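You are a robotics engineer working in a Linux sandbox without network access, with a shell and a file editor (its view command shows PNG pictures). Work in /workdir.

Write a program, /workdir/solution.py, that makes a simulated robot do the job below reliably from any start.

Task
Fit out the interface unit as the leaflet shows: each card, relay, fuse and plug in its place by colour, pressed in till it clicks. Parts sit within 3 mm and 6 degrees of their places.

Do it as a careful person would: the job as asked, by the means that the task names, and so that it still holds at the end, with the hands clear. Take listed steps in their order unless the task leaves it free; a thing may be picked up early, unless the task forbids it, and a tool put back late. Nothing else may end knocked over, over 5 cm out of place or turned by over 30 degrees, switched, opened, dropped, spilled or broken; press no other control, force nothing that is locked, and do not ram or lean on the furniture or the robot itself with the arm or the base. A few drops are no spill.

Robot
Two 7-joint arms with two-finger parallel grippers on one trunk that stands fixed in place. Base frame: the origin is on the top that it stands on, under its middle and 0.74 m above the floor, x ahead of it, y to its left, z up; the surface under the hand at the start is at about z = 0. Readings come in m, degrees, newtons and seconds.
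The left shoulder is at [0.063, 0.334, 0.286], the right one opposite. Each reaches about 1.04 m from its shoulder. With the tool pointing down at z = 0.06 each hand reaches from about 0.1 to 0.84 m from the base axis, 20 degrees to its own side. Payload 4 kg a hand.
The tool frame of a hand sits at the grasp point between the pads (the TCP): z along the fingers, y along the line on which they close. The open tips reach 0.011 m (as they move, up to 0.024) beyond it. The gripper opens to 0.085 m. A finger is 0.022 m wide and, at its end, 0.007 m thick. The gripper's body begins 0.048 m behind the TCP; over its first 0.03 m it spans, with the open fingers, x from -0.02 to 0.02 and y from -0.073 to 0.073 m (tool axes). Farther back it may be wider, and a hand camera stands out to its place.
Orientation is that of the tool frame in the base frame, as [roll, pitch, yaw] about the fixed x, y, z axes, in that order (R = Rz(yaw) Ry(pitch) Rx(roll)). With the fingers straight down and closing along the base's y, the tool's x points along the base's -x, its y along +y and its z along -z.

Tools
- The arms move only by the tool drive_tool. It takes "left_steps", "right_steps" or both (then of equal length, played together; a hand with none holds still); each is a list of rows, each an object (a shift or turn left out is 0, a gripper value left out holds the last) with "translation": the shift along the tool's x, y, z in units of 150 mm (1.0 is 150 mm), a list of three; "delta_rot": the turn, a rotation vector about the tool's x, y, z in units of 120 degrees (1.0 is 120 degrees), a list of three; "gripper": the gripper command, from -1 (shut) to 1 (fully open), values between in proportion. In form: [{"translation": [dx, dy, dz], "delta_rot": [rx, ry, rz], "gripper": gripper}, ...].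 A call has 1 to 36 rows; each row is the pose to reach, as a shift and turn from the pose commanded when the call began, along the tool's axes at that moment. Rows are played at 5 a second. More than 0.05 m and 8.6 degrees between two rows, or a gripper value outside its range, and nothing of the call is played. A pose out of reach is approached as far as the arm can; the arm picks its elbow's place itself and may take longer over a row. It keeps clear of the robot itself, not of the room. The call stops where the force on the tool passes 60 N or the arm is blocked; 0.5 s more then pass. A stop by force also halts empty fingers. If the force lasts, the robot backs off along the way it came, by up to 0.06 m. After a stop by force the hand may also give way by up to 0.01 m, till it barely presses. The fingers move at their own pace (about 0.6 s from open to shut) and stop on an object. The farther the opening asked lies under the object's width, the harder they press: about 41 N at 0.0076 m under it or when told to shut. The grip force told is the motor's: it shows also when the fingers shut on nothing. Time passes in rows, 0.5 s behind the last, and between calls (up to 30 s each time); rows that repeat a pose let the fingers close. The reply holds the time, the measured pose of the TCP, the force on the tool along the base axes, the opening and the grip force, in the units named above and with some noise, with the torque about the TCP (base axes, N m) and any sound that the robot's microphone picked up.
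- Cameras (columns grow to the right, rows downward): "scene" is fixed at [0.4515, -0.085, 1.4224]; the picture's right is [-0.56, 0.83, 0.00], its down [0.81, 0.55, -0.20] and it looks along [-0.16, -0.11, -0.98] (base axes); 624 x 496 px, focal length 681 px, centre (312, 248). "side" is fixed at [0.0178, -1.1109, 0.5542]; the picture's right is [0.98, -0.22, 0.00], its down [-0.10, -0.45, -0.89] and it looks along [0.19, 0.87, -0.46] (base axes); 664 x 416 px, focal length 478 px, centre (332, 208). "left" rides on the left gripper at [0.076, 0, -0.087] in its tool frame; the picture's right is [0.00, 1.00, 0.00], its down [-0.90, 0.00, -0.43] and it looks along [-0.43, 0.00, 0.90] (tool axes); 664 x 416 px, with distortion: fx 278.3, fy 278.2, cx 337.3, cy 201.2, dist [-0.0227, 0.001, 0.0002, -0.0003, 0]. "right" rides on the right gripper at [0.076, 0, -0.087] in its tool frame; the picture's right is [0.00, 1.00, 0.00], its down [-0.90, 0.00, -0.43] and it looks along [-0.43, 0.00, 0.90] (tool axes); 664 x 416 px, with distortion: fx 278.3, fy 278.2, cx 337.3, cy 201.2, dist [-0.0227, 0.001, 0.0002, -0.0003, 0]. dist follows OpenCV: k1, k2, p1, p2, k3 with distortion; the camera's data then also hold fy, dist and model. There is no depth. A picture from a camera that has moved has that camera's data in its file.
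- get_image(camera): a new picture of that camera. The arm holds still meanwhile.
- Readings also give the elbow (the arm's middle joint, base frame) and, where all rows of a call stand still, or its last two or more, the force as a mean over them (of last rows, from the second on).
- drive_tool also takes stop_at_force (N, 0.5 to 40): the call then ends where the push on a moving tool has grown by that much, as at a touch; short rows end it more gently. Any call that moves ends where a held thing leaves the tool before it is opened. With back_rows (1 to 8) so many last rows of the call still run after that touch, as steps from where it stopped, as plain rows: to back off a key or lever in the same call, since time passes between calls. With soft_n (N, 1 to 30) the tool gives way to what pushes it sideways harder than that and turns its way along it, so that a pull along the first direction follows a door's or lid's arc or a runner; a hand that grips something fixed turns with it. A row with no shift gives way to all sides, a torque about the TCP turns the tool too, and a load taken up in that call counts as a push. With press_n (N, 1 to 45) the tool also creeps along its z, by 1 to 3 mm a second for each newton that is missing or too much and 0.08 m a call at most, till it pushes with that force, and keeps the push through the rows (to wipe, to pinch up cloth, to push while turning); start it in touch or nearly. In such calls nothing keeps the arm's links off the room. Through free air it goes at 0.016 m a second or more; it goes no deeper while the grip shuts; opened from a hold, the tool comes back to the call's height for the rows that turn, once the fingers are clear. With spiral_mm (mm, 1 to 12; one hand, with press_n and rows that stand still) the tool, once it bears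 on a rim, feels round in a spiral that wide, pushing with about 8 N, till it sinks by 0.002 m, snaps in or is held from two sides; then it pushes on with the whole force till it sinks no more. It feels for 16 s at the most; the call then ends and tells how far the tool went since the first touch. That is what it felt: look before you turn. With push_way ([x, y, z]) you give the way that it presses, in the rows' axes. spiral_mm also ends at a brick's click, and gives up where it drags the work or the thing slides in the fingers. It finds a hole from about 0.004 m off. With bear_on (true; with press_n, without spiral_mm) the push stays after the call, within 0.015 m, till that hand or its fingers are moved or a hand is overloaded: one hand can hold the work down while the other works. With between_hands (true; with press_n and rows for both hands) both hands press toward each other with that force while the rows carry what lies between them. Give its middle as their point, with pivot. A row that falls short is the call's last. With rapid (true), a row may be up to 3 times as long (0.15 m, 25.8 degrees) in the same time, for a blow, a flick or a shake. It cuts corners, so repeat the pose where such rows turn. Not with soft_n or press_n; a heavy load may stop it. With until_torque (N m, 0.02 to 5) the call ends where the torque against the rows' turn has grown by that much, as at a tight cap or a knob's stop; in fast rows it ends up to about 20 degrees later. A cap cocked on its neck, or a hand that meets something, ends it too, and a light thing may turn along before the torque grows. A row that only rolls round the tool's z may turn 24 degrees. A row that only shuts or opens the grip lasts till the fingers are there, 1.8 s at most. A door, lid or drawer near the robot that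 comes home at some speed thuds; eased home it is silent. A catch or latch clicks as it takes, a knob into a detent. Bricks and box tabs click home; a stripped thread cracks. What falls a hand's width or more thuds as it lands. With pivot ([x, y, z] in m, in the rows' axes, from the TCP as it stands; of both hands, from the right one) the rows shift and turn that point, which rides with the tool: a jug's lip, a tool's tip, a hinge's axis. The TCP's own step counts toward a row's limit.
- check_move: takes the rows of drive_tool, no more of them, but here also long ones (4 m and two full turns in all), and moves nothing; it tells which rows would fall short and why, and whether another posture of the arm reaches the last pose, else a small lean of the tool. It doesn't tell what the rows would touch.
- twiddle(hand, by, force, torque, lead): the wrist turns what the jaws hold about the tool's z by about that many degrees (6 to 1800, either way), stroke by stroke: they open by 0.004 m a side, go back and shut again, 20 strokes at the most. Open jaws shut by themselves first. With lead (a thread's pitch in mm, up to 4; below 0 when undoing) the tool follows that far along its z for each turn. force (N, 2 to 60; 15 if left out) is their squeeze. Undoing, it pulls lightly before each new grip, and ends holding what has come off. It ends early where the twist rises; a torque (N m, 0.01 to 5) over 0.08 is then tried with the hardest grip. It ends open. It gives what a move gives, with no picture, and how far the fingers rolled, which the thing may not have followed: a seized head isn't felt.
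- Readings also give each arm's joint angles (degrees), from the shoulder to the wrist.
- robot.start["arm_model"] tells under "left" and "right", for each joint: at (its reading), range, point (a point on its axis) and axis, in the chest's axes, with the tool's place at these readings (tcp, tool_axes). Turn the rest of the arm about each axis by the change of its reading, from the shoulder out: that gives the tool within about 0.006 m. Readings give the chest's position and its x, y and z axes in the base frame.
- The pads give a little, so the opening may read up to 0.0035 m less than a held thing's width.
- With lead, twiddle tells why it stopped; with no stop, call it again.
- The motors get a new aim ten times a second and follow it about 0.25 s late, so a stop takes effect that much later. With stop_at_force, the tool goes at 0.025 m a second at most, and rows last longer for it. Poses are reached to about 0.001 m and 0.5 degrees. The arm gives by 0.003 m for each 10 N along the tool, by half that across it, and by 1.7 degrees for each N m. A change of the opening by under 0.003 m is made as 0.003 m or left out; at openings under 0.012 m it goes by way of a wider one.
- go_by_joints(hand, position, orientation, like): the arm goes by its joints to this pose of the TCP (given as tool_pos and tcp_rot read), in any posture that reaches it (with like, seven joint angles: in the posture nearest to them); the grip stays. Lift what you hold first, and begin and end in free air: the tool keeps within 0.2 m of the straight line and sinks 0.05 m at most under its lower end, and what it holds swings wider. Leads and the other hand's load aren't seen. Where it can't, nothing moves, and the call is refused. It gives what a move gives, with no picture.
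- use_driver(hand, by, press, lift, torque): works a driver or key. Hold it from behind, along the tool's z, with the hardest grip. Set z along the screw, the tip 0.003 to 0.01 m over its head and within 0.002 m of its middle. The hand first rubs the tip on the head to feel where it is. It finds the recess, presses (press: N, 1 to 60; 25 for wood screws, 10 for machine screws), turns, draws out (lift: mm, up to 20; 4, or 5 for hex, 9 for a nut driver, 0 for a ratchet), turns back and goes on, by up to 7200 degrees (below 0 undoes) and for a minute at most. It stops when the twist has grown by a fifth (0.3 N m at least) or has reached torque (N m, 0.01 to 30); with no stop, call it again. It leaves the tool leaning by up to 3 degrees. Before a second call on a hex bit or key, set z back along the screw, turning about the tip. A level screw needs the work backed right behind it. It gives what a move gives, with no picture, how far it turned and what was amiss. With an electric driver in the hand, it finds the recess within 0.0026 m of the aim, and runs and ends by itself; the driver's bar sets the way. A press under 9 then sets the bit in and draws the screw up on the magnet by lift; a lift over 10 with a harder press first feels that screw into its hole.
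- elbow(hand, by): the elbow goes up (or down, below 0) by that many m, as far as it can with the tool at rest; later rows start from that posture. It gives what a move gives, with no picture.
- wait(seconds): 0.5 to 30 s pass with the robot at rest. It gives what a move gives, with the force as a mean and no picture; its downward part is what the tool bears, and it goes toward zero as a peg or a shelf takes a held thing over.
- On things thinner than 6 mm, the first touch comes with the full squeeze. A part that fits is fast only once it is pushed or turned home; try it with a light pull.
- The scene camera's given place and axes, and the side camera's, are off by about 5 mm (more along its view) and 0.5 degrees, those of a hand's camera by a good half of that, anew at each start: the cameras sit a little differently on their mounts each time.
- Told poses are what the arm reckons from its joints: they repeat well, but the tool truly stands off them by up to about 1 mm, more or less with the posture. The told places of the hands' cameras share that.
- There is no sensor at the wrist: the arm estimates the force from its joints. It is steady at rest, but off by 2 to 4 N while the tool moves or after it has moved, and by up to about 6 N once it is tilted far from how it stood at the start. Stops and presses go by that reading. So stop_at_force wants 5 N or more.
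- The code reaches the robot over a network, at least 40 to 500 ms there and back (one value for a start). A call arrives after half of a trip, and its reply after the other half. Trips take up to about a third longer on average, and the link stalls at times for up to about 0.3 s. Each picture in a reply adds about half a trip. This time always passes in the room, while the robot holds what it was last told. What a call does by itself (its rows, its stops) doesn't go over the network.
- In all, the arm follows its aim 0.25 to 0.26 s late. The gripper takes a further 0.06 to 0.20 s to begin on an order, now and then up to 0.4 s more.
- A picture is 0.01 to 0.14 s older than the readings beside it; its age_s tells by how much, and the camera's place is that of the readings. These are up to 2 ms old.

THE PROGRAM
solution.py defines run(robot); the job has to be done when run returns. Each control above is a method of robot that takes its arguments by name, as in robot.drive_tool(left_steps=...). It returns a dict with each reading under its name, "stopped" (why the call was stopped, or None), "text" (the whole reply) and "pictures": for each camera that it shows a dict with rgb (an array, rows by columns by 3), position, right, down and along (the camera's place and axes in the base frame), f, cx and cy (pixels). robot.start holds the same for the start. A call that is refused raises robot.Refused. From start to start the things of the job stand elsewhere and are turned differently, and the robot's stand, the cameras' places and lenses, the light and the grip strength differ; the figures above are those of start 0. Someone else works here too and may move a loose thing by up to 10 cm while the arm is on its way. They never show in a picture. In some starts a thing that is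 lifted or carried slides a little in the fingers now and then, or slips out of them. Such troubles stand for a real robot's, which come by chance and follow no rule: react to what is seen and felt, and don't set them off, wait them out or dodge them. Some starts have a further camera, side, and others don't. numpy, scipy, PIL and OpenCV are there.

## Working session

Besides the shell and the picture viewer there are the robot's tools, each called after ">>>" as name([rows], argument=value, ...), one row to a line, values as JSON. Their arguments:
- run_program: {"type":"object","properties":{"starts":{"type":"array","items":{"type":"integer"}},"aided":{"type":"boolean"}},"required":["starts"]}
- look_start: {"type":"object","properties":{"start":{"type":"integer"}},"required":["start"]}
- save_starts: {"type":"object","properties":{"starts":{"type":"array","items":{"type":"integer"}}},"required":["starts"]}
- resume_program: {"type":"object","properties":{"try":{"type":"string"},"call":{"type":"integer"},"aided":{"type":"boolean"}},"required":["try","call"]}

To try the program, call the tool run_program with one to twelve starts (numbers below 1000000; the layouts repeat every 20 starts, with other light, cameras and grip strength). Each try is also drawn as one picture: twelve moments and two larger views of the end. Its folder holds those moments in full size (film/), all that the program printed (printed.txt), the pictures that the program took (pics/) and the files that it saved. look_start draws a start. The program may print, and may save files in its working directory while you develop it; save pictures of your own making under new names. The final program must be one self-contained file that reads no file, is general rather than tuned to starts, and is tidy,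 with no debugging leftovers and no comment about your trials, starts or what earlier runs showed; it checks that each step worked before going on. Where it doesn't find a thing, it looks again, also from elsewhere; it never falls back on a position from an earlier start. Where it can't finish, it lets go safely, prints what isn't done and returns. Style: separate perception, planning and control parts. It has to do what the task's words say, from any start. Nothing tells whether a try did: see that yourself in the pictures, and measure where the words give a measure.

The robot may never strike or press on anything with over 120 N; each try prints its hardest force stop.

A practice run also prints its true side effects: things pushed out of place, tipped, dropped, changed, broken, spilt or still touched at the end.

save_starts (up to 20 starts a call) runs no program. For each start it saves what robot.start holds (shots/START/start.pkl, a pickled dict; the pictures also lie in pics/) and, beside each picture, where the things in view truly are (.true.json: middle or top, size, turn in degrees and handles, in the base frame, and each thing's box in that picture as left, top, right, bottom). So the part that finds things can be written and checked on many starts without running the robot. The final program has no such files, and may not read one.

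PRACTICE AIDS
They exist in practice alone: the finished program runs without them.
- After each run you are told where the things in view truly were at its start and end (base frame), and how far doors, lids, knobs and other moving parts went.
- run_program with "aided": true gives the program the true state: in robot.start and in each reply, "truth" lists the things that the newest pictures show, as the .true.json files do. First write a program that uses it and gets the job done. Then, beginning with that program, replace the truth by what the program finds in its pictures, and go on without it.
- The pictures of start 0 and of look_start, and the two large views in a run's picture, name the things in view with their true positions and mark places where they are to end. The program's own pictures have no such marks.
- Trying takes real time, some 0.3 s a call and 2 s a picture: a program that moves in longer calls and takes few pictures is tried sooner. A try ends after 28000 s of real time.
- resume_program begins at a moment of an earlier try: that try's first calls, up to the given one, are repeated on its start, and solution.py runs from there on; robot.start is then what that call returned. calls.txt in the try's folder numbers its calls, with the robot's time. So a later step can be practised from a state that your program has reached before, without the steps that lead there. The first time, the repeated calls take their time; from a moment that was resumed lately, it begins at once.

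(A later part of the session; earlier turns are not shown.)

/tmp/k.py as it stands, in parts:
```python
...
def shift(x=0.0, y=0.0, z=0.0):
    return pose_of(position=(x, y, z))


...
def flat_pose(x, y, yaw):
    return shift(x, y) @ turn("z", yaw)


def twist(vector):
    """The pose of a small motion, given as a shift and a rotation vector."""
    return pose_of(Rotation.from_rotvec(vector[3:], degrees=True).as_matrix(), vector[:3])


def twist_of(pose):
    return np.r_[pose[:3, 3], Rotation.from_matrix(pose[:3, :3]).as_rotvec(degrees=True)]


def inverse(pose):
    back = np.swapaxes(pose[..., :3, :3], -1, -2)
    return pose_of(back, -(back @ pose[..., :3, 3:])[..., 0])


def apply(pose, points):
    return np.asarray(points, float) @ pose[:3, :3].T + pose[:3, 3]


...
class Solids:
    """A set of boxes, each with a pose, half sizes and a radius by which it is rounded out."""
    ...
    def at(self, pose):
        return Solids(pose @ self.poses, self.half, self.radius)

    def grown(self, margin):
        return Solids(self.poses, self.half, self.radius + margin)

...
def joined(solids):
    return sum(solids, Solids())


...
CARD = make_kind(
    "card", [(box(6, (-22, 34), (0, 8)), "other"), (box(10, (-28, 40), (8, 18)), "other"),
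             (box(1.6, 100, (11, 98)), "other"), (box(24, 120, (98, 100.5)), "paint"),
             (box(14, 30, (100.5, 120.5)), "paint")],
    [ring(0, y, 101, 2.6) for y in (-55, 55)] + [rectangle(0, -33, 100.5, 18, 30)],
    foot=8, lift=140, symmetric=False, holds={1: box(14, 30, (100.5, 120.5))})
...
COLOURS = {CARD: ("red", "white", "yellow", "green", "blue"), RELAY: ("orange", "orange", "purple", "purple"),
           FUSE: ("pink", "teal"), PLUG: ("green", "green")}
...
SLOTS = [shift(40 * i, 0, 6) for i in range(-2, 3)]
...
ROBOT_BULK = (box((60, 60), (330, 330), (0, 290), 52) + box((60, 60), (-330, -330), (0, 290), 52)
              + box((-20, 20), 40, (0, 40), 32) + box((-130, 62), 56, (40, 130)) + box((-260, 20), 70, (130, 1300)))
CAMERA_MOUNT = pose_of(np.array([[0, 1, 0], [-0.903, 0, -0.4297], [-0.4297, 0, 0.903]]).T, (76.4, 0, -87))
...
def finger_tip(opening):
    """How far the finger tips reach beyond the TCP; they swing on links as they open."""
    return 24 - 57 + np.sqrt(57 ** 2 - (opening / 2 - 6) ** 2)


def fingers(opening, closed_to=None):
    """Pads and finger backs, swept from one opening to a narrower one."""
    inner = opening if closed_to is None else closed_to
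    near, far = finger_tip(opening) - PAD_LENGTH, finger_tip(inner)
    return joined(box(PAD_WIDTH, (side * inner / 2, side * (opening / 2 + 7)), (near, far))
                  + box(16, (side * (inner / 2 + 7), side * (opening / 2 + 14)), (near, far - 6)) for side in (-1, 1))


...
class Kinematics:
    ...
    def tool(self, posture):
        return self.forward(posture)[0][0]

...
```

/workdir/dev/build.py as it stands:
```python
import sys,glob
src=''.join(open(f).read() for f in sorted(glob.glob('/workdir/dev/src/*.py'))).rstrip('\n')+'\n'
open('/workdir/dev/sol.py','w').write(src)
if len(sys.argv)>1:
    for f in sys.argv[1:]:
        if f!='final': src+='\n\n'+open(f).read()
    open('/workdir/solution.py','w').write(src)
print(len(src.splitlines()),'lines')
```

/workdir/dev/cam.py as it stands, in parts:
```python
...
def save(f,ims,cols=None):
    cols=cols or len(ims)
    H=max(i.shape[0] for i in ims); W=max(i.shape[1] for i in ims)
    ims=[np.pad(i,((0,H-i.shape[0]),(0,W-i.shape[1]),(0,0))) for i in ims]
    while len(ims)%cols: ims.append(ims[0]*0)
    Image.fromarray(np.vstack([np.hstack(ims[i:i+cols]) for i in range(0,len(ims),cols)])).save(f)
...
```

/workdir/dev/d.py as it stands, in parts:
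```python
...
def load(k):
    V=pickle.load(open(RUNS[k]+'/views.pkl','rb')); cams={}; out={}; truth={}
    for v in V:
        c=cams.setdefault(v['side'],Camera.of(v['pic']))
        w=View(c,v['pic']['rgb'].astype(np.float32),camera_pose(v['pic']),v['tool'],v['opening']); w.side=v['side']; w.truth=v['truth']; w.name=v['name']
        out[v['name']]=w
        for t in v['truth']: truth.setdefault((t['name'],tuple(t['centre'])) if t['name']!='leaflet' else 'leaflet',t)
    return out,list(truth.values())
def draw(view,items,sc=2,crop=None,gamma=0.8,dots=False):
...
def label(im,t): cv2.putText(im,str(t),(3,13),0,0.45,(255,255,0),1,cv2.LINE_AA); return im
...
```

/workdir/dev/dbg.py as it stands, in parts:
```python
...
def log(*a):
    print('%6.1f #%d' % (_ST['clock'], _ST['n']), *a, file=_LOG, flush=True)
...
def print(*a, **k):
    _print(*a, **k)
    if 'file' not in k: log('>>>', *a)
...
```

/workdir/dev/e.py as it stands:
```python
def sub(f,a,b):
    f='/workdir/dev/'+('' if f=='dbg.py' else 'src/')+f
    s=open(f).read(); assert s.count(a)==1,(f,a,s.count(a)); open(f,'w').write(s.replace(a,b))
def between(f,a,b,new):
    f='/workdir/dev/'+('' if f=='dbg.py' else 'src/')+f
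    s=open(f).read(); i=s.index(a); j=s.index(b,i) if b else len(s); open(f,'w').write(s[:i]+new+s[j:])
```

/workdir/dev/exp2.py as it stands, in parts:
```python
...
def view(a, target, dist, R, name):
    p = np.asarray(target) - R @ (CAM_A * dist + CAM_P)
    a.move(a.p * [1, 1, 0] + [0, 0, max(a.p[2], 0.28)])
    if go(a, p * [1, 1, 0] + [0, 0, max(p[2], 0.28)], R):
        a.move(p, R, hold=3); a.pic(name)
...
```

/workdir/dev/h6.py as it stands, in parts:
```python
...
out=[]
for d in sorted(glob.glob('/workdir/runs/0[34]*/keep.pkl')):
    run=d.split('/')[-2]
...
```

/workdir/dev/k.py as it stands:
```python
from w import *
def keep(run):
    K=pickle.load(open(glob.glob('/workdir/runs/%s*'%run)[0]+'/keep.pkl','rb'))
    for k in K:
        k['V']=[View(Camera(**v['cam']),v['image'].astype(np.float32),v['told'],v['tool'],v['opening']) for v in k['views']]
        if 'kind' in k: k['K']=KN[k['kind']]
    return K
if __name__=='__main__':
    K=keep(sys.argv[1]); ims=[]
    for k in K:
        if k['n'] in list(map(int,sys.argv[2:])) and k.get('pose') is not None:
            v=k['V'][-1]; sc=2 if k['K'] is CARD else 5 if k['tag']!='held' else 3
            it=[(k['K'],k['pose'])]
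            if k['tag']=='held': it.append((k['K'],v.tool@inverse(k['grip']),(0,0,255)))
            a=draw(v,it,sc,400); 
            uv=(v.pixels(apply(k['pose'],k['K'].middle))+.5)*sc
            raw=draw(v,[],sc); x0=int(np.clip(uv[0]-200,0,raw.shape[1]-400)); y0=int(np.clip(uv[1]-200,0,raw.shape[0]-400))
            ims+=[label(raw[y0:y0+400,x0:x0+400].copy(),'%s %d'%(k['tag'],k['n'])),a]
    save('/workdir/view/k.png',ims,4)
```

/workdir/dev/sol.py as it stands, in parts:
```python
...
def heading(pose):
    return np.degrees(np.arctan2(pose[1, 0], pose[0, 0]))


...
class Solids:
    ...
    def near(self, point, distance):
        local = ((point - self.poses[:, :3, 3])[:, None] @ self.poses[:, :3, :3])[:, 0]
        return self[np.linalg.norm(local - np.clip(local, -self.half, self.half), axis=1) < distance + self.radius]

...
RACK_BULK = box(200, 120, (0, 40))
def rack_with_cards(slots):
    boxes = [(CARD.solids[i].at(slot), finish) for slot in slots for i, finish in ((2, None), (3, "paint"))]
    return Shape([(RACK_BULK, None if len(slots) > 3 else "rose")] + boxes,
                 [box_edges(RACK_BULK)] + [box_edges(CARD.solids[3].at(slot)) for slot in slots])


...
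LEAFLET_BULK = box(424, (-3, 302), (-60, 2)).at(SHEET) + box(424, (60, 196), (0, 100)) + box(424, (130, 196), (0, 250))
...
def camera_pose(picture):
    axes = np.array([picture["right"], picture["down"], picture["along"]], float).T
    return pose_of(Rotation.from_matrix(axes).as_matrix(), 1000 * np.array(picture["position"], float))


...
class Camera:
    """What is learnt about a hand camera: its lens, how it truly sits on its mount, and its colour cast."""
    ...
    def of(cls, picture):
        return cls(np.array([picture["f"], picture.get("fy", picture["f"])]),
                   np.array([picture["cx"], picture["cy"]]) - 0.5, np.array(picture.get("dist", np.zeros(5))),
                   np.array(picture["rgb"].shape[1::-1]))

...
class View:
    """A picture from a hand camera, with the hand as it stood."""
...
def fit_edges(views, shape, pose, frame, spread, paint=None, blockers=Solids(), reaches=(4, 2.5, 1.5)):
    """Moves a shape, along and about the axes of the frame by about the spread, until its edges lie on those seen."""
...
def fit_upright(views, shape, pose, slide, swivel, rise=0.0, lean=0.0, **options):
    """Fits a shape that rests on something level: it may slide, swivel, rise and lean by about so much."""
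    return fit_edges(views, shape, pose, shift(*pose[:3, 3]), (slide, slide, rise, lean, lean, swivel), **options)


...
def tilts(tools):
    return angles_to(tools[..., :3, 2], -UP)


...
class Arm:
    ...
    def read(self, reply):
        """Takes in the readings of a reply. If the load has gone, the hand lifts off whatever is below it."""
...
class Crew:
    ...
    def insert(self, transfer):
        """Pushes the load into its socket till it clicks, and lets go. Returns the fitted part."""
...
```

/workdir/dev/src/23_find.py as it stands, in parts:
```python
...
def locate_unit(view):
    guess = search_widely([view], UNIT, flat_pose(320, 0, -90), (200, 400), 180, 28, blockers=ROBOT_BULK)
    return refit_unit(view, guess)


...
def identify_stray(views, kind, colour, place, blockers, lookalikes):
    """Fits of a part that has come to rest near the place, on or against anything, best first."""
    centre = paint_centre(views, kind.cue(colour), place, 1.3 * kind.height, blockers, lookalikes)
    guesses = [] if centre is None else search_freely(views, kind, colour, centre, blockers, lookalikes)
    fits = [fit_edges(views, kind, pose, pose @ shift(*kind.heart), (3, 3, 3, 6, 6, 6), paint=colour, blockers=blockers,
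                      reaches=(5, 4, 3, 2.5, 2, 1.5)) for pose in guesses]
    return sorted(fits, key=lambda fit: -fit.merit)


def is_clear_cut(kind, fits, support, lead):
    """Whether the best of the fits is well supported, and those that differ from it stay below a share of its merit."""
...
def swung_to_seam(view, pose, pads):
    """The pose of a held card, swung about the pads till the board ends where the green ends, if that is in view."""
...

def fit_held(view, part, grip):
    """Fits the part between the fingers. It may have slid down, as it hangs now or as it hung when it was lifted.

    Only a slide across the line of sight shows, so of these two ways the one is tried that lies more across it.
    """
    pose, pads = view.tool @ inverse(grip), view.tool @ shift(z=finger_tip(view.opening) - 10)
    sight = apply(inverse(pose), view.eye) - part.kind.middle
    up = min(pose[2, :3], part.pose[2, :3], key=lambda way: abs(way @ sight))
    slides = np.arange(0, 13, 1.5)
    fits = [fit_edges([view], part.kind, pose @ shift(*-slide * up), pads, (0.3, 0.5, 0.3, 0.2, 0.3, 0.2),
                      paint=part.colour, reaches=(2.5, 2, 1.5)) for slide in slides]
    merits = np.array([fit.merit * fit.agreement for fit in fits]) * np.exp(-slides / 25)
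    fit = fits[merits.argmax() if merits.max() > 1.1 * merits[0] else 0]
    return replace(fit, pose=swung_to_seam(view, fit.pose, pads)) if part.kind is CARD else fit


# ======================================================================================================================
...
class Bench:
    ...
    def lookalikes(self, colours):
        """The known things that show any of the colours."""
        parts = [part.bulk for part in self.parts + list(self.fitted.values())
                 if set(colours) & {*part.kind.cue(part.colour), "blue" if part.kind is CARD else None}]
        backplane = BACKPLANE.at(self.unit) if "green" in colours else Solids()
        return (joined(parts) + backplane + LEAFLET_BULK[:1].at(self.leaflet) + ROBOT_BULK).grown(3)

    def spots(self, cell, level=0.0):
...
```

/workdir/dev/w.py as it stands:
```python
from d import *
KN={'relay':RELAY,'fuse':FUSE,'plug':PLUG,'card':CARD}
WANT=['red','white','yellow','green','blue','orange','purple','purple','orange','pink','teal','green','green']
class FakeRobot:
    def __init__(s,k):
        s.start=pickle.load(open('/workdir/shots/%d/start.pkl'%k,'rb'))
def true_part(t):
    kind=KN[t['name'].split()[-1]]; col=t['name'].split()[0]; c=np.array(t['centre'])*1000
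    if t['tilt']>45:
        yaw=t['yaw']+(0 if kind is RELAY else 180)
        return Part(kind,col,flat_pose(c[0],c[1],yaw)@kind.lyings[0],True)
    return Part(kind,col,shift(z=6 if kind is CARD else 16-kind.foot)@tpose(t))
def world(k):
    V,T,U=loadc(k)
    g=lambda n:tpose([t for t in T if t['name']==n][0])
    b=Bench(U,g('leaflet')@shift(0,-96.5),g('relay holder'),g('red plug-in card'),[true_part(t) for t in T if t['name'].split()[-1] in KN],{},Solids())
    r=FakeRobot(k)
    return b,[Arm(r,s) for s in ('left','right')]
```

```bash
cd /workdir && cat > dev/h10.py <<'EOF'
from k import *
H=pickle.load(open('/workdir/dev/held.pkl','rb'))
R=sorted(pickle.load(open('/tmp/h8_0.pkl','rb'))+pickle.load(open('/tmp/h8_1.pkl','rb')),key=lambda r:r['j'])
S=np.arange(-4.5,13,1.5)
def choose(r,neg):
    m=np.array(r['sup'])*np.array(r['agr'])**2*np.exp(-np.where(S<0,-S/neg,S/25))
    return m.argmax() if m.max()>1.1*m[3] else 3
ims=[]
for run,n in (('046_start212',412),('046_start216',469),('046_start216',322),('030_start108',411),('046_start216',441),('045_start210',305)):
    r=[r for r in R if r['run']==run and r['n']==n][0]; k=H[r['j']]
    v=k['views'][0]; v=View(Camera(**v['cam']),v['image'].astype(np.float32),v['told'],v['tool'],v['opening']); K=KN[k['kind']]
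    ims.append(label(draw(v,[(K,r['poses'][choose(r,6)]),(K,v.tool@inverse(k['grip']),(0,0,255))],5,500),'%s %d'%(run,n)))
    print(run,n,twist_of(v.camera.correction),'grip',k['grip'][:3,3],'tilt',tilts(v.tool), 'src z',k['source'][2,3],k['source'][2,:3])
save('/workdir/view/k.png',ims,3)
EOF
python3 dev/h10.py; grep -E "#(40[0-9]|41[0-9]) " runs/046_start212/log.txt | cut -c1-150; grep -E "#(45[6-9]|46[0-9]) " runs/046_start216/log.txt | cut -c1-150; grep calibrate runs/046_start216/log.txt runs/046_start212/log.txt
```

```text
046_start212 412 [-0.39  0.53 -0.16 -0.13 -0.03 -0.16] grip [-20.95  -0.    39.03] tilt 40.20041306153936 src z 3.8264338798063426 [-1.    0.    0.05]
046_start216 469 [-0.13  0.1   1.54 -0.09 -0.03 -0.16] grip [-20.21  -0.    38.32] tilt 40.2000000000678 src z 3.8774004626241036 [-1.   -0.    0.05]
046_start216 322 [-0.13  0.1   1.54 -0.09 -0.03 -0.16] grip [-21.6  -0.   36.4] tilt 50.00183059530705 src z 3.827887707115335 [-1.    0.    0.05]
030_start108 411 [ 1.48  0.47 -2.5   0.15  0.08 -0.  ] grip [-20.71   0.    38.88] tilt 45.200086659314366 src z 3.872398272479784 [-1.   -0.    0.05]
046_start216 441 [-0.13  0.1   1.54 -0.09 -0.03 -0.16] grip [-21.86   0.    36.28] tilt 50.00065902267147 src z 3.9782663234414253 [-1.    0.    0.05]
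045_start210 305 [ 0.35 -3.33  3.75  0.13 -0.1  -0.07] grip [-14.83   0.    39.46] tilt 35.10111749057263 src z 10.464204057754879 [-1. -0.  0.]
 997.2 #403 refit pink fuse sup 0.52 agr 0.91 seen 1.00 moved [ 0.1  0.4 -0.2  0.7 -0.  -0. ] truth None
1014.1 #412 held pink fuse sup 0.18 agr 0.80 seen 0.85 moved [-0.1  0.1 -0.1 -0.  -0.1  0. ] truth None
1014.1 #412  sight [ 0.1 -0.1 -0. ]
1018.5 #414    drive_tool heard None stopped in row 4 (right hand): the force on the tool changed by as much as was asked; the commanded pose now lies
1018.5 #414   move short [-0.9  0.2 -4.1] ang 0.2
1019.8 #415    drive_tool heard None stopped in row 1 (right hand): the force on the tool changed by as much as was asked; the commanded pose now lies
1019.8 #415   move short [-0.4  0.2 -4.1] ang 0.2
1022.5 #416   press 18.0  [  0.7   0.3 -10.9] z 61.2 F [-2.7, -2.1, 17.5] w 30.0 snap 
1025.9 #418   move short [ 0.3 -0.4  8.5] ang 1.1
1026.8 #419   top pink fuse 12 ('right', array([279.7,  47.6,  71.7]), 90)
1226.9 #456 == socket 10 teal fuse loose right  cost 6.9 grip 4.3 w 30 tilt 47/40 cam+0.6 [ 279.8 -243. ] cpu 151
1239.7 #462 refit teal fuse sup 0.57 agr 0.92 seen 1.00 moved [ 0.1 -0.2 -0.7  0.4 -0.1 -0. ] truth None
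1255.7 #469 held teal fuse sup 0.20 agr 0.80 seen 0.87 moved [ 0.9  0.1  0.9 -0.  -0.   0. ] truth None
1255.7 #469  sight [ 0.  -0.1  0.1]
runs/046_start216/log.txt:  36.7 #13 calibrate [ 319.6 -183.5] -90.02 misfit 0.13 [-0.1  0.1  1.5 -0.1 -0.  -0.2] [101.4 100.  101.3]
runs/046_start216/log.txt:  36.7 #13 calibrate [ 319.6 -183.5] -90.02 misfit 0.13 [-0.1  0.1  1.5 -0.1 -0.  -0.2] [101.4 100.  101.3]
runs/046_start216/log.txt:  68.8 #22 calibrate [ 319.7 -183. ] -89.90 misfit 0.16 [ 1.3 -1.4  5.2  0.2 -0.  -0. ] [ 95.3 100.  108.9]
runs/046_start216/log.txt:  68.8 #22 calibrate [ 319.7 -183. ] -89.90 misfit 0.16 [ 1.3 -1.3  5.2  0.2  0.  -0. ] [ 95.3 100.  108.9]
runs/046_start212/log.txt:  25.6 #10 calibrate [319.   67.5] -89.86 misfit 0.17 [-0.4  0.6 -0.1 -0.1 -0.  -0.2] [104.1 100.   98.1]
runs/046_start212/log.txt:  25.6 #10 calibrate [319.   67.5] -89.87 misfit 0.17 [-0.4  0.5 -0.2 -0.1 -0.  -0.2] [104.1 100.   98.1]
runs/046_start212/log.txt:  56.5 #18 calibrate [319.6  67.7] -89.88 misfit 0.15 [ 2.2 -0.6  3.4 -0.3 -0.  -0.2] [102.  100.   97.1]
runs/046_start212/log.txt:  56.5 #18 calibrate [319.7  67.7] -89.89 misfit 0.14 [ 2.2 -0.8  3.4 -0.3 -0.  -0.2] [102.  100.   97.1]
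```

View /workdir/view/k.png

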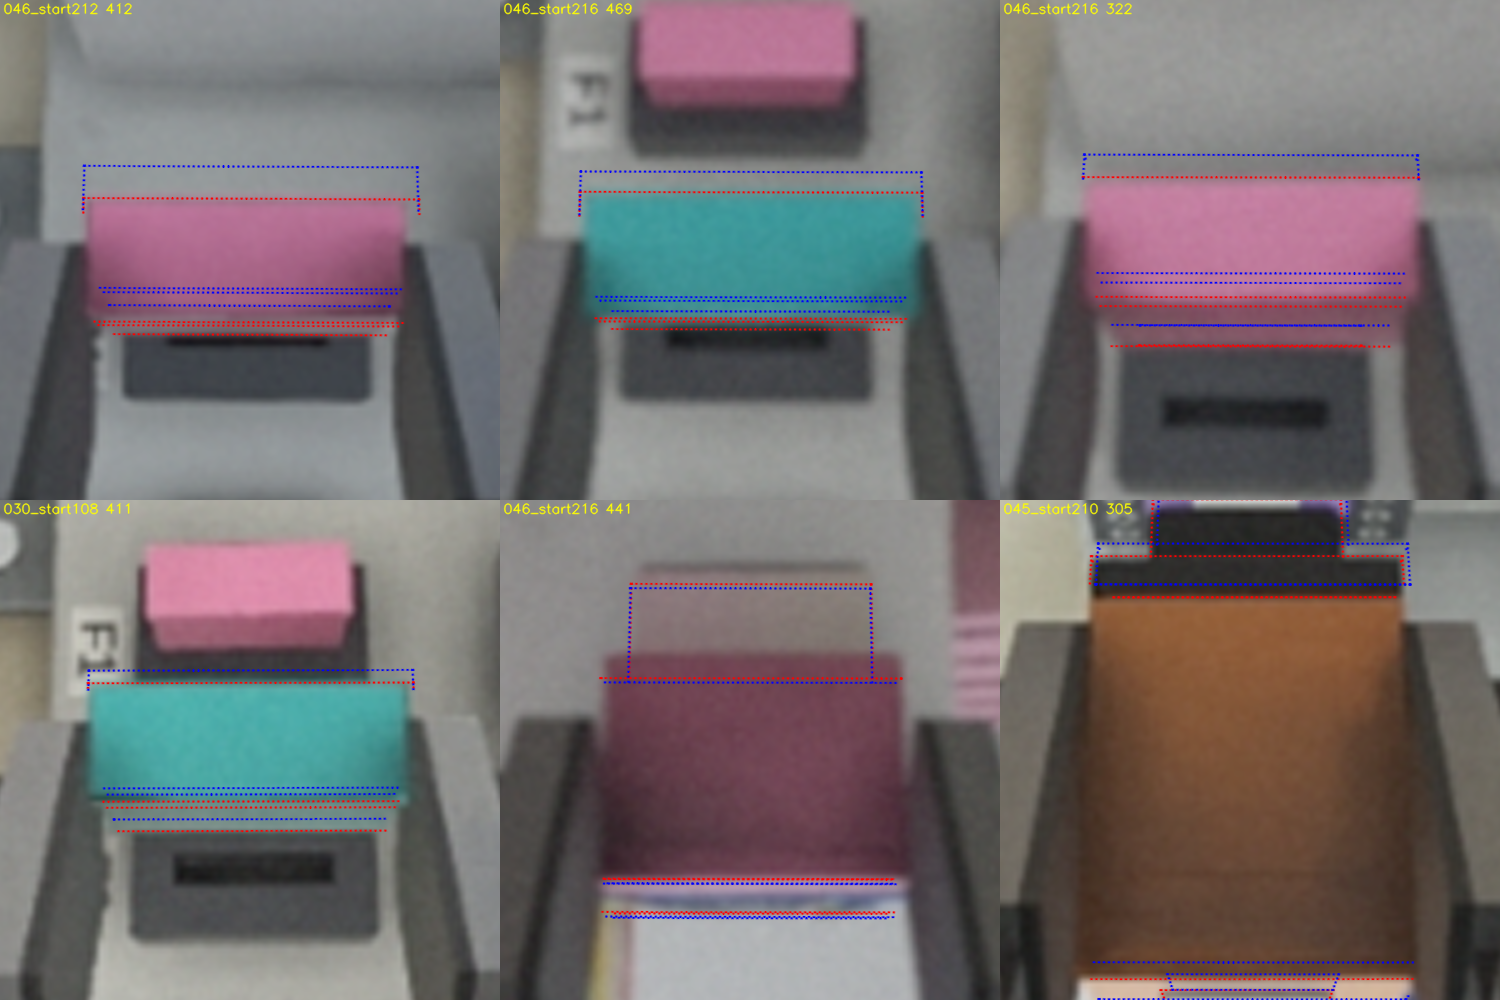

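```bash
cd /workdir && cat > /tmp/ed.py <<'EOF'
import sys; sys.path.insert(0,'/workdir/dev')
from e import *
between('23_find.py','def fit_held','\n\n# =====','''def fit_held(view, part, grip):
    """Fits the part between the fingers. It may have slid down, as it hangs now or as it hung when it was lifted.

    Only a slide across the line of sight shows, so of these two ways the one is tried that lies more across it.
    Less likely, it has been pushed back a little the opposite way.
    """
    pose, pads = view.tool @ inverse(grip), view.tool @ shift(z=finger_tip(view.opening) - 10)
    sight = apply(inverse(pose), view.eye) - part.kind.middle
    up = min(pose[2, :3], part.pose[2, :3], key=lambda way: abs(way @ sight))
    slides = np.r_[np.arange(0, 13, 1.5), -1.5, -3, -4.5]
    fits = [fit_edges([view], part.kind, pose @ shift(*-slide * up), pads, (0.3, 0.5, 0.3, 0.2, 0.3, 0.2),
                      paint=part.colour, reaches=(2.5, 2, 1.5)) for slide in slides]
    merits = np.array([fit.merit * fit.agreement for fit in fits]) * np.exp(np.minimum(-slides / 25, slides / 6))
    fit = fits[merits.argmax() if merits.max() > 1.1 * merits[0] else 0]
    return replace(fit, pose=swung_to_seam(view, fit.pose, pads)) if part.kind is CARD else fit
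''')
sub('23_find.py','''    return sorted(fits, key=lambda fit: -fit.merit)


def is_clear_cut''','''    hold = kind.holds[0][1].poses[0, :3, 3]   # a part whose hold would be sunk in something is only a shadow there
    return sorted((fit for fit in fits if not blockers.near(apply(fit.pose, hold), 0.5)), key=lambda fit: -fit.merit)


def is_clear_cut''')
sub('23_find.py','''        return (joined(parts) + backplane + LEAFLET_BULK[:1].at(self.leaflet) + ROBOT_BULK).grown(3)
''','''        rack = RACK_BULK.at(self.rack) if "pink" in colours else Solids()
        return (joined(parts) + backplane + rack + LEAFLET_BULK[:1].at(self.leaflet) + ROBOT_BULK).grown(3)
''')
EOF
python3 /tmp/ed.py; python3 dev/build.py; cat > dev/s2.py <<'EOF'
from k import *
for d in sorted(glob.glob('/workdir/runs/0[34]*/keep.pkl')):
    run=d.split('/')[-2]
    try: K=pickle.load(open(d,'rb'))
    except Exception as e: continue
    L=open(d.replace('keep.pkl','log.txt')).read().splitlines()
    for k in K:
        if k['tag']=='stray' and k['pose'] is not None and 'blockers' in k:
            kind=KN[k['kind']]; b=Solids(**k['blockers']); hold=kind.holds[0][1].poses[0,:3,3]
            line=[l for l in L if '#%d stray'%k['n'] in l][0]
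            print(run,line[8:110],'hold',apply(k['pose'],hold).round(),'SUNK' if b.near(apply(k['pose'],hold),0.5) else '')
EOF
python3 dev/s2.py
```

```text
2068 lines
030_start101 395 stray green plug 3 [ 280.3 -105.8   21.9] ['0.67/0.85', '0.43/0.82', '0.36/0.85'] (array([ 0.2, -0 hold [ 279. -104.   29.] 
030_start102 286 stray orange relay 3 [327.9 -82.1  44.8] ['0.71/0.96', '0.55/0.86', '0.43/0.91'] (array([-0.7, -0. hold [329. -98.  47.] 
030_start102 420 stray green plug 3 [ 282.9 -106.    21.9] ['0.67/0.85', '0.48/0.82', '0.49/0.80'] (array([-0.6, -0 hold [ 282. -104.   29.] 
030_start102 482 stray green plug 3 [ 321.7 -220.1   27.8] ['0.61/0.86', '0.42/0.84', '0.39/0.82'] (array([-0.5,  0 hold [ 323. -221.   23.] 
030_start103 433 stray green plug 3 [292.3  96.5  21.9] ['0.45/0.91', '0.27/0.87', '0.25/0.89'] (array([-0.8,  0.6, hold [290.  95.  24.] 
030_start103 435 stray green plug 4 [292.3  96.5  21.9] ['0.43/0.92', '0.27/0.90', '0.24/0.88'] (array([-0.8,  0.1, hold [290.  96.  24.] 
030_start105 191 stray purple relay 3 [ 171.2 -144.1   27.8] ['0.48/0.60', '0.38/0.48', '0.30/0.52'] (array([-0.8,  hold [ 208. -107.   42.] 
030_start105 197 stray purple relay 4 [ 171.2 -144.1   27.8] ['0.48/0.64', '0.32/0.55', '0.30/0.58'] (array([-0.8,  hold [ 208. -106.   42.] 
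030_start106 285 stray purple relay 3 [ 140.7 -134.1   27.8] ['0.64/0.87', '0.34/0.89', '0.34/0.79'] (array([0.9, 0 hold [ 141. -134.   27.] 
030_start106 498 stray green plug 3 [152.4 -35.1  12. ] ['0.60/0.89', '0.35/0.86', '0.33/0.87'] (array([0.6, 0.1, 0 hold [149. -35.  11.] 
030_start108 323 stray orange relay 3 [ 402.1 -381.1   12. ] ['0.58/0.95', '0.35/0.90', '0.28/0.81'] (array([ 0.7,  hold [ 403. -383.   16.] 
031_start113 328 stray pink fuse 3 [283.  220.5  21.9] ['0.53/0.90', '0.53/0.90', '0.23/0.90'] (None, 47) hold [281. 218.  25.] 
031_start113 382 stray teal fuse 3 [331.7 -73.4  27.8] ['0.41/0.64', '0.30/0.81', '0.17/0.81'] (None, 179) hold [330. -76.  26.] 
031_start113 387 stray teal fuse 4 [331.7 -73.4  27.8] ['0.46/0.61', '0.27/0.77', '0.19/0.75'] (None, 179) hold [330. -76.  27.] 
031_start117 113 stray red card 3 [ 132.2 -213.9   12. ] ['0.27/0.62', '0.11/0.31', '0.08/0.33'] (None, 121) hold [  76. -232.  -74.] SUNK
031_start117 118 stray red card 4 [ 132.2 -213.9   12. ] ['0.15/0.30', '0.07/0.40', '0.06/0.37'] (None, 137) hold [ 148. -243.  -80.] SUNK
031_start117 133 stray red card 3 [148.5 368.1  12. ] ['0.27/0.67', '0.15/0.63', '0.12/0.75'] (None, 35) hold [226. 320.  86.] 
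031_start117 165 stray red card 3 [211.5 338.   51.8] ['0.66/0.73', '0.18/0.65', '0.18/0.63'] (None, 0) hold [224. 330. 115.] 
035_start203 316 stray purple relay 3 [318.2 -43.6  27.8] ['0.68/0.91', '0.39/0.97', '0.46/0.77'] (None, 89) hold [329. -43.  26.] 
035_start206 149 stray green card 3 [411.  403.2  12. ] ['0.22/0.59', '0.19/0.67', '0.18/0.66'] (None, 25) hold [340. 428. 110.] 
035_start206 158 stray green card 3 [249.3 526.5  12. ] ['0.24/0.64', '0.23/0.58', '0.22/0.41'] (None, 26) hold [342. 428. 121.] 
035_start206 161 stray green card 4 [249.3 526.5  12. ] ['0.49/0.76', '0.14/0.63', '0.13/0.56'] (None, 23) hold [344. 425. 118.] 
035_start207 100 stray red card 3 [508.  104.3  12. ] ['0.31/0.58', '0.19/0.71', '0.15/0.67'] (None, 91) hold [467.  29.   2.] 
035_start207 105 stray red card 4 [508.  104.3  12. ] ['0.17/0.60', '0.15/0.62', '0.13/0.64'] (None, 98) hold [474.  31.  -4.] SUNK
035_start207 112 stray red card 3 [436.   38.3  12. ] ['0.62/0.67', '0.60/0.65', '0.18/0.68'] (None, 85) hold [470.  27.  13.] 
035_start207 188 stray green card 3 [214.  107.4  51.8] ['0.70/0.80', '0.59/0.63', '0.22/0.56'] (None, 4) hold [189.  94. 115.] 
035_start208 65 stray orange relay 3 [ 367.  -502.6   27.8] ['0.66/0.60', '0.32/0.50', '0.27/0.57'] (None, 2) hold [ 357. -510.   32.] 
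035_start209 48 stray orange relay 3 [ 381.6 -306.5   12. ] ['0.76/0.84', '0.57/0.85', '0.45/0.90'] (None, 90) hold [ 431. -264.   11.] 
041_start207 27 stray red card 3 [508.  104.3  12. ] ['0.59/0.82', '0.55/0.81', '0.18/0.54'] (None, 155) hold [459.  54.  16.] 
041_start207 71 stray red card 3 [508.  104.3  12. ] ['0.61/0.84', '0.45/0.77', '0.19/0.54'] (None, 155) hold [459.  54.  16.] 
041_start207 113 stray red card 3 [436.   38.3  12. ] ['0.59/0.64', '0.51/0.62', '0.30/0.59'] (None, 155) hold [459.  54.  14.] 
041_start207 163 stray red card 3 [508.  104.3  12. ] ['0.41/0.73', '0.40/0.71', '0.21/0.55'] (None, 155) hold [461.  55.  15.] 
041_start207 165 stray red card 4 [508.  104.3  12. ] ['0.50/0.69', '0.45/0.66', '0.10/0.51'] (None, 155) hold [461.  55.  14.] 
041_start207 237 stray green plug 3 [ 183.7 -441.6   12. ] ['0.67/0.67', '0.47/0.68', '0.32/0.64'] (None, 0) hold [ 228. -465.   25.] 
041_start207 244 stray orange relay 3 [ 264.7 -501.6   27.8] ['0.51/0.79', '0.35/0.68', '0.29/0.65'] (None, 8) hold [ 283. -498.   34.] 
041_start207 250 stray purple relay 3 [ 309.7 -486.6   27.8] ['0.46/0.74', '0.38/0.57', '0.27/0.64'] (None, 7) hold [ 309. -458.   34.] 
041_start207 253 stray purple relay 4 [ 309.7 -486.6   27.8] ['0.63/0.64', '0.38/0.53', '0.26/0.57'] (None, 2) hold [ 307. -456.   33.] 
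041_start207 260 stray teal fuse 3 [ 249.7 -429.6   27.8] ['0.68/0.95', '0.27/0.80', '0.25/0.72'] (None, 0) hold [ 252. -425.   27.] 
041_start207 264 stray green plug 3 [ 276.8 -375.6   27.8] ['0.76/0.67', '0.48/0.67', '0.39/0.64'] (None, 0) hold [ 274. -385.   26.] 
041_start207 293 stray red card 3 [463.  104.3  12. ] ['0.54/0.67', '0.49/0.64', '0.23/0.58'] (None, 155) hold [461.  55.  15.] 
042_start207 27 stray red card 3 [508.  104.3  12. ] ['0.58/0.84', '0.54/0.82', '0.16/0.51'] (None, 155) hold [459.  54.  16.] 
044_start207 28 stray red card 3 [508.  104.3  12. ] ['0.59/0.85', '0.56/0.82', '0.19/0.46'] (None, 155) hold [459.  54.  16.] 
044_start207 100 stray red card 3 [541.1 245.2  12. ] ['0.52/0.75', '0.46/0.79', '0.24/0.67'] (None, 86) hold [621. 230.  11.] 
044_start207 159 stray red card 3 [547.1 161.2  12. ] ['0.58/0.67', '0.47/0.65', '0.43/0.70'] (None, 85) hold [543. 158.  13.] 
045_start210 248 stray purple relay 3 [ 361.  -131.8   12. ] ['0.67/0.89', '0.39/0.65', '0.36/0.66'] (None, 1) hold [ 343. -142.   41.] 
046_start212 148 stray green card 3 [174.2 333.4  12. ] ['0.59/0.82', '0.23/0.66', '0.21/0.62'] (None, 7) hold [254. 326. 115.] 
046_start212 170 stray blue card 3 [326.7 579.7  12. ] ['0.57/0.94', '0.26/0.96', '0.21/0.64'] (None, 3) hold [263. 406. 115.] 
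046_start212 241 stray blue card 3 [173.8 513.4  12. ] ['0.35/0.74', '0.27/0.74', '0.23/0.85'] (None, 4) hold [264. 404. 113.] 
046_start212 246 stray blue card 4 [173.8 513.4  12. ] ['0.55/0.72', '0.46/0.62', '0.19/0.57'] (None, 4) hold [260. 405. 114.] 
046_start216 256 stray purple relay 3 [ 357.9 -279.9   44.8] ['0.57/0.96', '0.32/0.94', '0.26/0.95'] (None, 35) hold [ 354. -272.   54.] 
046_start216 396 stray pink fuse 3 [231.4  19.9  51.8] ['0.71/0.96', '0.23/0.82', '0.25/0.71'] (None, 10) hold [220.  29.  29.] SUNK
046_start217 275 stray teal fuse 3 [ 148.3 -313.2   12. ] ['0.50/0.80', '0.34/0.89', '0.29/0.91'] (None, 90) hold [ 145. -318.    3.] 
```

```bash
cd /workdir && sed -n '/socket 3/,/socket 5/p' runs/046_start212/log.txt | grep -vE "sight|move short" | cut -c1-200
```

```text
 278.5 #108 == socket 3 green card  right  cost 1.5 grip 1.3 w 30 tilt 12/10 cam+0.2 [319.5 134.3] cpu 45
 285.4 #112 refit green card sup 0.67 agr 0.86 seen 0.80 moved [ 1.6 -1.5 -0.  -0.1  0.   0.8] truth None
 292.6 #116    drive_tool heard None stopped in row 5 (right hand): the held thing left the tool; the commanded pose is now the measured one
 294.3 #117 >>> Setback: the green card has slipped out of the fingers.
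 335.1 #132 locate (array([ 485.9, -120.7]), np.float64(-89.9))
 335.1 #132 locate (array([257.4, 371.1]), np.float64(-95.4))
 335.1 #132 locate (array([ 230. , -189.6]), np.float64(-94.1))
 346.0 #134 rack -95 []
 353.2 #137 holder -94 ['purple relay', 'green plug', 'teal fuse', 'green plug']
 353.2 #137 spots ('green',) 5 [174 333  11]
 366.6 #144 identify green card 2 [174.2 333.4] [] []
 375.0 #148 identify green card 3 [174.2 333.4] [] []
 375.0 #148 stray green card 3 [174.2 333.4  12. ] ['0.59/0.82', '0.23/0.66', '0.21/0.62'] (None, 7)
 375.0 #148 spots ('blue', 'green') 8 [290 579  11] [314 612  11] [323 657  11] [326 579  11]
 391.8 #152 identify blue card 2 [290.7 579.6] [] []
 400.1 #155 identify blue card 3 [290.7 579.6] [] []
 400.1 #155 stray blue card 3 [290.7 579.6  12. ] [] []
 409.7 #158 identify blue card 2 [314.7 612.7] [] []
 418.7 #160 identify blue card 3 [314.7 612.7] [] []
 418.7 #160 stray blue card 3 [314.7 612.7  12. ] [] []
 425.9 #162 identify blue card 2 [323.6 657.7] [] []
 437.2 #165 identify blue card 3 [323.6 657.7] [] []
 437.2 #165 stray blue card 3 [323.6 657.7  12. ] [] []
 443.7 #167 identify blue card 2 [326.7 579.7] [] []
 455.8 #170 identify blue card 3 [326.7 579.7] [] []
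 455.8 #170 stray blue card 3 [326.7 579.7  12. ] ['0.57/0.94', '0.26/0.96', '0.21/0.64'] (None, 3)
 455.8 #170 spots ('orange',) 17 [ 331 -287   11] [ 385 -260   11]
 475.0 #175 identify orange relay 2 [ 331.3 -287.3] ['0.50/0.88', '0.31/0.83'] None
 484.0 #177 identify orange relay 2 [ 385.3 -260.2] ['0.55/0.94', '0.19/0.83', '0.17/0.79'] None
 484.0 #177 spots ('purple',) 20 [ 361 -152   11] [ 397 -158   11]
 490.1 #179 identify purple relay 2 [ 361.1 -152.2] ['0.55/0.95', '0.41/0.82', '0.24/0.86'] None
 490.1 #179 spots ('pink',) 21 [ 178 -377   11] [ -49 -494   11]
 502.2 #183 identify pink fuse 2 [ 178.5 -377.6] ['0.62/0.89', '0.16/0.79'] None
 502.2 #183 SURVEYED missing []
 502.2 #183 == socket 3 green card STRAY left  cost 2.7 grip 1.4 w 30 tilt 21/15 cam-0.3 [319.5 134.3] cpu 112
 513.7 #187 refit green card sup 0.40 agr 0.88 seen 0.73 moved [ 0.6 -1.6  0.1  0.1 -0.  -0.8] truth None
 525.3 #193 held green card sup 0.26 agr 0.88 seen 0.85 moved [-0.1 -0.2 -0.1 -0.   2.4  0. ] truth None
 535.1 #197   press 18.0  [-0.1 -0.5 -5.5] z 151.5 F [-1.8, 0.0, 17.2] w 30.0 None 
 537.8 #198   press 36.0  [ 1.3 -0.3 -7.3] z 144.2 F [-0.1, 0.9, 28.9] w 30.0 snap 
 542.9 #201 == socket 4 blue card STRAY left  cost 2.1 grip 1.1 w 30 tilt 2/5 cam+0.1 [319.6 108.9] cpu 115
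 551.6 #205 refit blue card sup 0.58 agr 0.91 seen 0.78 moved [-0.2 -3.   0.   0.   0.  -0.1] truth None
 559.4 #209    drive_tool heard None stopped in row 4 (left hand): the held thing left the tool; the commanded pose is now the measured one
 561.1 #210 >>> Setback: the blue card has slipped out of the fingers.
 597.1 #222 locate (array([ 484.6, -120.2]), np.float64(-90.2))
 597.1 #222 locate (array([256.8, 371.4]), np.float64(-95.3))
 597.1 #222 locate (array([ 229.8, -189.8]), np.float64(-94.2))
 610.0 #224 rack -95 []
 616.3 #227 holder -94 ['purple relay', 'green plug', 'teal fuse', 'green plug']
 616.3 #227 spots ('blue', 'green') 5 [173 513  11] [167 477  11] [137 504  11] [182 432  11]
 631.0 #234 identify blue card 2 [173.8 513.4] [] []
 631.0 #234   NO ROUTE left [  -6.8   45.9    0.6   92.4   20.4   91.1 -115.6] [-118.7    9.9    0.1  126.8  -20.4   66.1  -75.9]
 659.2 #241 identify blue card 3 [173.8 513.4] [] []
 659.2 #241 stray blue card 3 [173.8 513.4  12. ] ['0.35/0.74', '0.27/0.74', '0.23/0.85'] (None, 4)
 677.7 #246 identify blue card 4 [173.8 513.4] [] []
 677.7 #246 stray blue card 4 [173.8 513.4  12. ] ['0.55/0.72', '0.46/0.62', '0.19/0.57'] (None, 4)
 677.7 #246 spots ('orange',) 9 [ 331 -284   11] [ 385 -266   11] [ 331 -320   11] [ 397 -233   11]
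 697.8 #251 identify orange relay 2 [ 331.3 -284.3] ['0.62/0.94', '0.53/0.79', '0.31/0.90'] None
 705.0 #254 identify orange relay 2 [ 385.3 -266.2] ['0.53/0.78'] None
 705.0 #254 spots ('purple',) 12 [ 364 -155   11]
 710.5 #256 identify purple relay 2 [ 364.1 -155.2] ['0.57/0.94', '0.32/0.87', '0.13/0.81'] None
 710.5 #256 spots ('pink',) 13 [ 172 -374   11]
 726.7 #260 identify pink fuse 2 [ 172.5 -374.6] ['0.59/0.89', '0.17/0.77'] None
 726.7 #260 SURVEYED missing []
 726.7 #260 == socket 4 blue card STRAY left  cost 2.2 grip 1.2 w 30 tilt 5/10 cam-0.2 [319.6 108.9] cpu 178
 736.1 #264 refit blue card sup 0.60 agr 0.77 seen 0.73 moved [ 0.  -0.5 -0.  -0.  -0.   0.1] truth None
 750.4 #271 held blue card sup 0.49 agr 0.94 seen 0.86 moved [ 0.  -0.4  0.2  0.1 -0.4 -0. ] truth None
 760.1 #275   press 18.0  [ 0.6 -0.3 -8.5] z 147.9 F [-5.7, -0.1, 17.5] w 30.0 None 
 762.8 #276   press 36.0  [-0.2  0.  -3.9] z 144.0 F [-7.2, 2.4, 35.8] w 30.0 snap 
 767.7 #279 == socket 5 orange relay loose left  cost 2.8 grip 1.7 w 28 tilt 45/45 cam-0.7 [353.7  47.8] cpu 180
```

```bash
cd /workdir && sed -n '128,138p' runs/046_start212/calls.txt; ls runs/046_start212/pics | head -60 | tr '\n' ' '; grep -c get_image runs/046_start212/calls.txt; grep -n get_image runs/046_start212/calls.txt | awk '{print NR, $1}' | tr '\n' ';' | cut -c1-900; cat runs/046_start212/pics/$(ls runs/046_start212/pics | grep json | sed -n 20p)
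```

```text
128 316.2 s get_image
129 319.4 s go_by_joints
130 327.4 s go_by_joints
131 335.1 s go_by_joints
132 335.3 s get_image
133 346.0 s go_by_joints
134 346.1 s get_image
135 350.5 s go_by_joints
136 353.2 s go_by_joints
137 353.4 s get_image
138 357.7 s go_by_joints
000_left.json 000_left.png 000_right.json 000_right.png 000_scene.json 000_scene.png 000_side.json 000_side.png 005_right.json 005_right.png 008_right.json 008_right.png 011_right.json 011_right.png 014_right.json 014_right.png 020_left.json 020_left.png 023_left.json 023_left.png 026_left.json 026_left.png 033_right.json 033_right.png 037_right.json 037_right.png 042_right.json 042_right.png 044_right.json 044_right.png 047_right.json 047_right.png 051_right.json 051_right.png 053_right.json 053_right.png 056_right.json 056_right.png 058_right.json 058_right.png 061_right.json 061_right.png 063_right.json 063_right.png 067_right.json 067_right.png 070_right.json 070_right.png 072_right.json 072_right.png 079_right.json 079_right.png 086_right.json 086_right.png 098_right.json 098_right.png 106_right.json 106_right.png 119_right.json 119_right.png 92
1 4:4;2 6:6;3 8:8;4 10:10;5 14:14;6 16:16;7 18:18;8 23:23;9 26:26;10 29:29;11 31:31;12 33:33;13 36:36;14 38:38;15 40:40;16 42:42;17 44:44;18 46:46;19 49:49;20 51:51;21 53:53;22 58:58;23 64:64;24 75:75;25 82:82;26 93:93;27 100:100;28 112:112;29 123:123;30 126:126;31 128:128;32 132:132;33 134:134;34 137:137;35 140:140;36 144:144;37 148:148;38 150:150;39 152:152;40 155:155;41 158:158;42 160:160;43 162:162;44 165:165;45 167:167;46 170:170;47 173:173;48 175:175;49 177:177;50 179:179;51 181:181;52 183:183;53 187:187;54 193:193;55 205:205;56 216:216;57 218:218;58 220:220;59 222:222;60 224:224;61 227:227;62 231:231;63 234:234;64 241:241;65 246:246;66 249:249;67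 251:251;68 254:254;69 256:256;70 258:258;71 260:260;72 264:264;73 271:271;74 282:282;75 290:290;76 307:307;77 313:313;78 334:334;79 342:342;80 360:360;81 375:375;82 384:384;83 403:403;84 412:412;85 434:434;86 440:440;87 457:457;88 463:463
{"position": [0.4852, -0.3615, 0.1733], "right": [-0.1303, -0.8703, -0.475], "down": [-0.7963, -0.1935, 0.5731], "along": [-0.5907, 0.453, -0.6677], "f": 278.3, "cx": 337.3, "cy": 201.2, "fy": 278.2, "dist": [-0.0227, 0.001, 0.0002, -0.0003, 0], "model": "radial", "age_s": 0.044}
```

```bash
cd /workdir && cat > dev/pv.py <<'EOF'
from k import *
import json,re,os
from PIL import Image
def picview(run,call,K=None):
    d=glob.glob('/workdir/runs/%s*'%run)[0]; K=K or keep(run)
    calls=[int(l.split()[0]) for l in open(d+'/calls.txt') if 'get_image' in l]
    pics=sorted((f for f in os.listdir(d+'/pics') if f.endswith('.png') and not f.startswith('000')),key=lambda f:int(f.split('_')[0]))
    i=int(np.argmin(np.abs(np.array(calls)-call))); f=d+'/pics/'+pics[i]
    p=json.load(open(f[:-4]+'.json')); p['rgb']=np.array(Image.open(f).convert('RGB'))
    cam=Camera.of(p)
    own=[v.camera for k in K for v in k['V'] if np.allclose(v.camera.focal,cam.focal) and np.allclose(v.camera.centre,cam.centre)]
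    side=f.split('_')[-1][:-4]
    lines=[l for l in open(d+'/log.txt') if ' calibrate ' in l]
    l=lines[-1] if side=='left' else [x for x in lines if x.split()[-1]==lines[0].split()[-1]][-1]
    g=np.array(re.findall(r'\[([^\]]*)\]',l)[-1].split(),float)/100
    c=[v.camera for k in K for v in k['V'] if np.allclose(v.camera.gains,g,atol=0.001)]
    if c: cam=c[0]
    else: cam.gains=g; cam.correction=twist(np.array(re.findall(r'\[([^\]]*)\]',l)[-2].split(),float))
    told=camera_pose(p)
    return View(cam,p['rgb'].astype(np.float32),told,told@inverse(CAMERA_MOUNT),85.0)
if __name__=='__main__':
    K=keep('046_start212'); ims=[]
    for call,xy,sl in ((134,(257.4,371.1,-95.4),(1,3)),(224,(256.8,371.4,-95.3),(1,))):
        v=picview('046_start212',call,K); slots=[SLOTS[i] for i in sl]
        rack=flat_pose(*xy)
        f=fit_upright([v],rack_with_cards(slots),rack,3,1.5,paint=COLOURS[CARD]); print(f.pose[:2,3],heading(f.pose),f.support,f.agreement)
        ims+=[draw(v,[],1),draw(v,[(rack_with_cards(slots),f.pose),(rack_with_cards(slots),flat_pose(261,371,-96),(0,0,255))],2)]
    cv2.imwrite('/workdir/view/k.png',np.vstack([ims[1],ims[3]])[...,::-1])
EOF
python3 dev/pv.py
```

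```text
[258.08 371.08] -95.10451565465672 0.3467394526693561 0.9015906663420205
[257.83 371.06] -95.10440224603516 0.49980569669136216 0.9554508465057561
```

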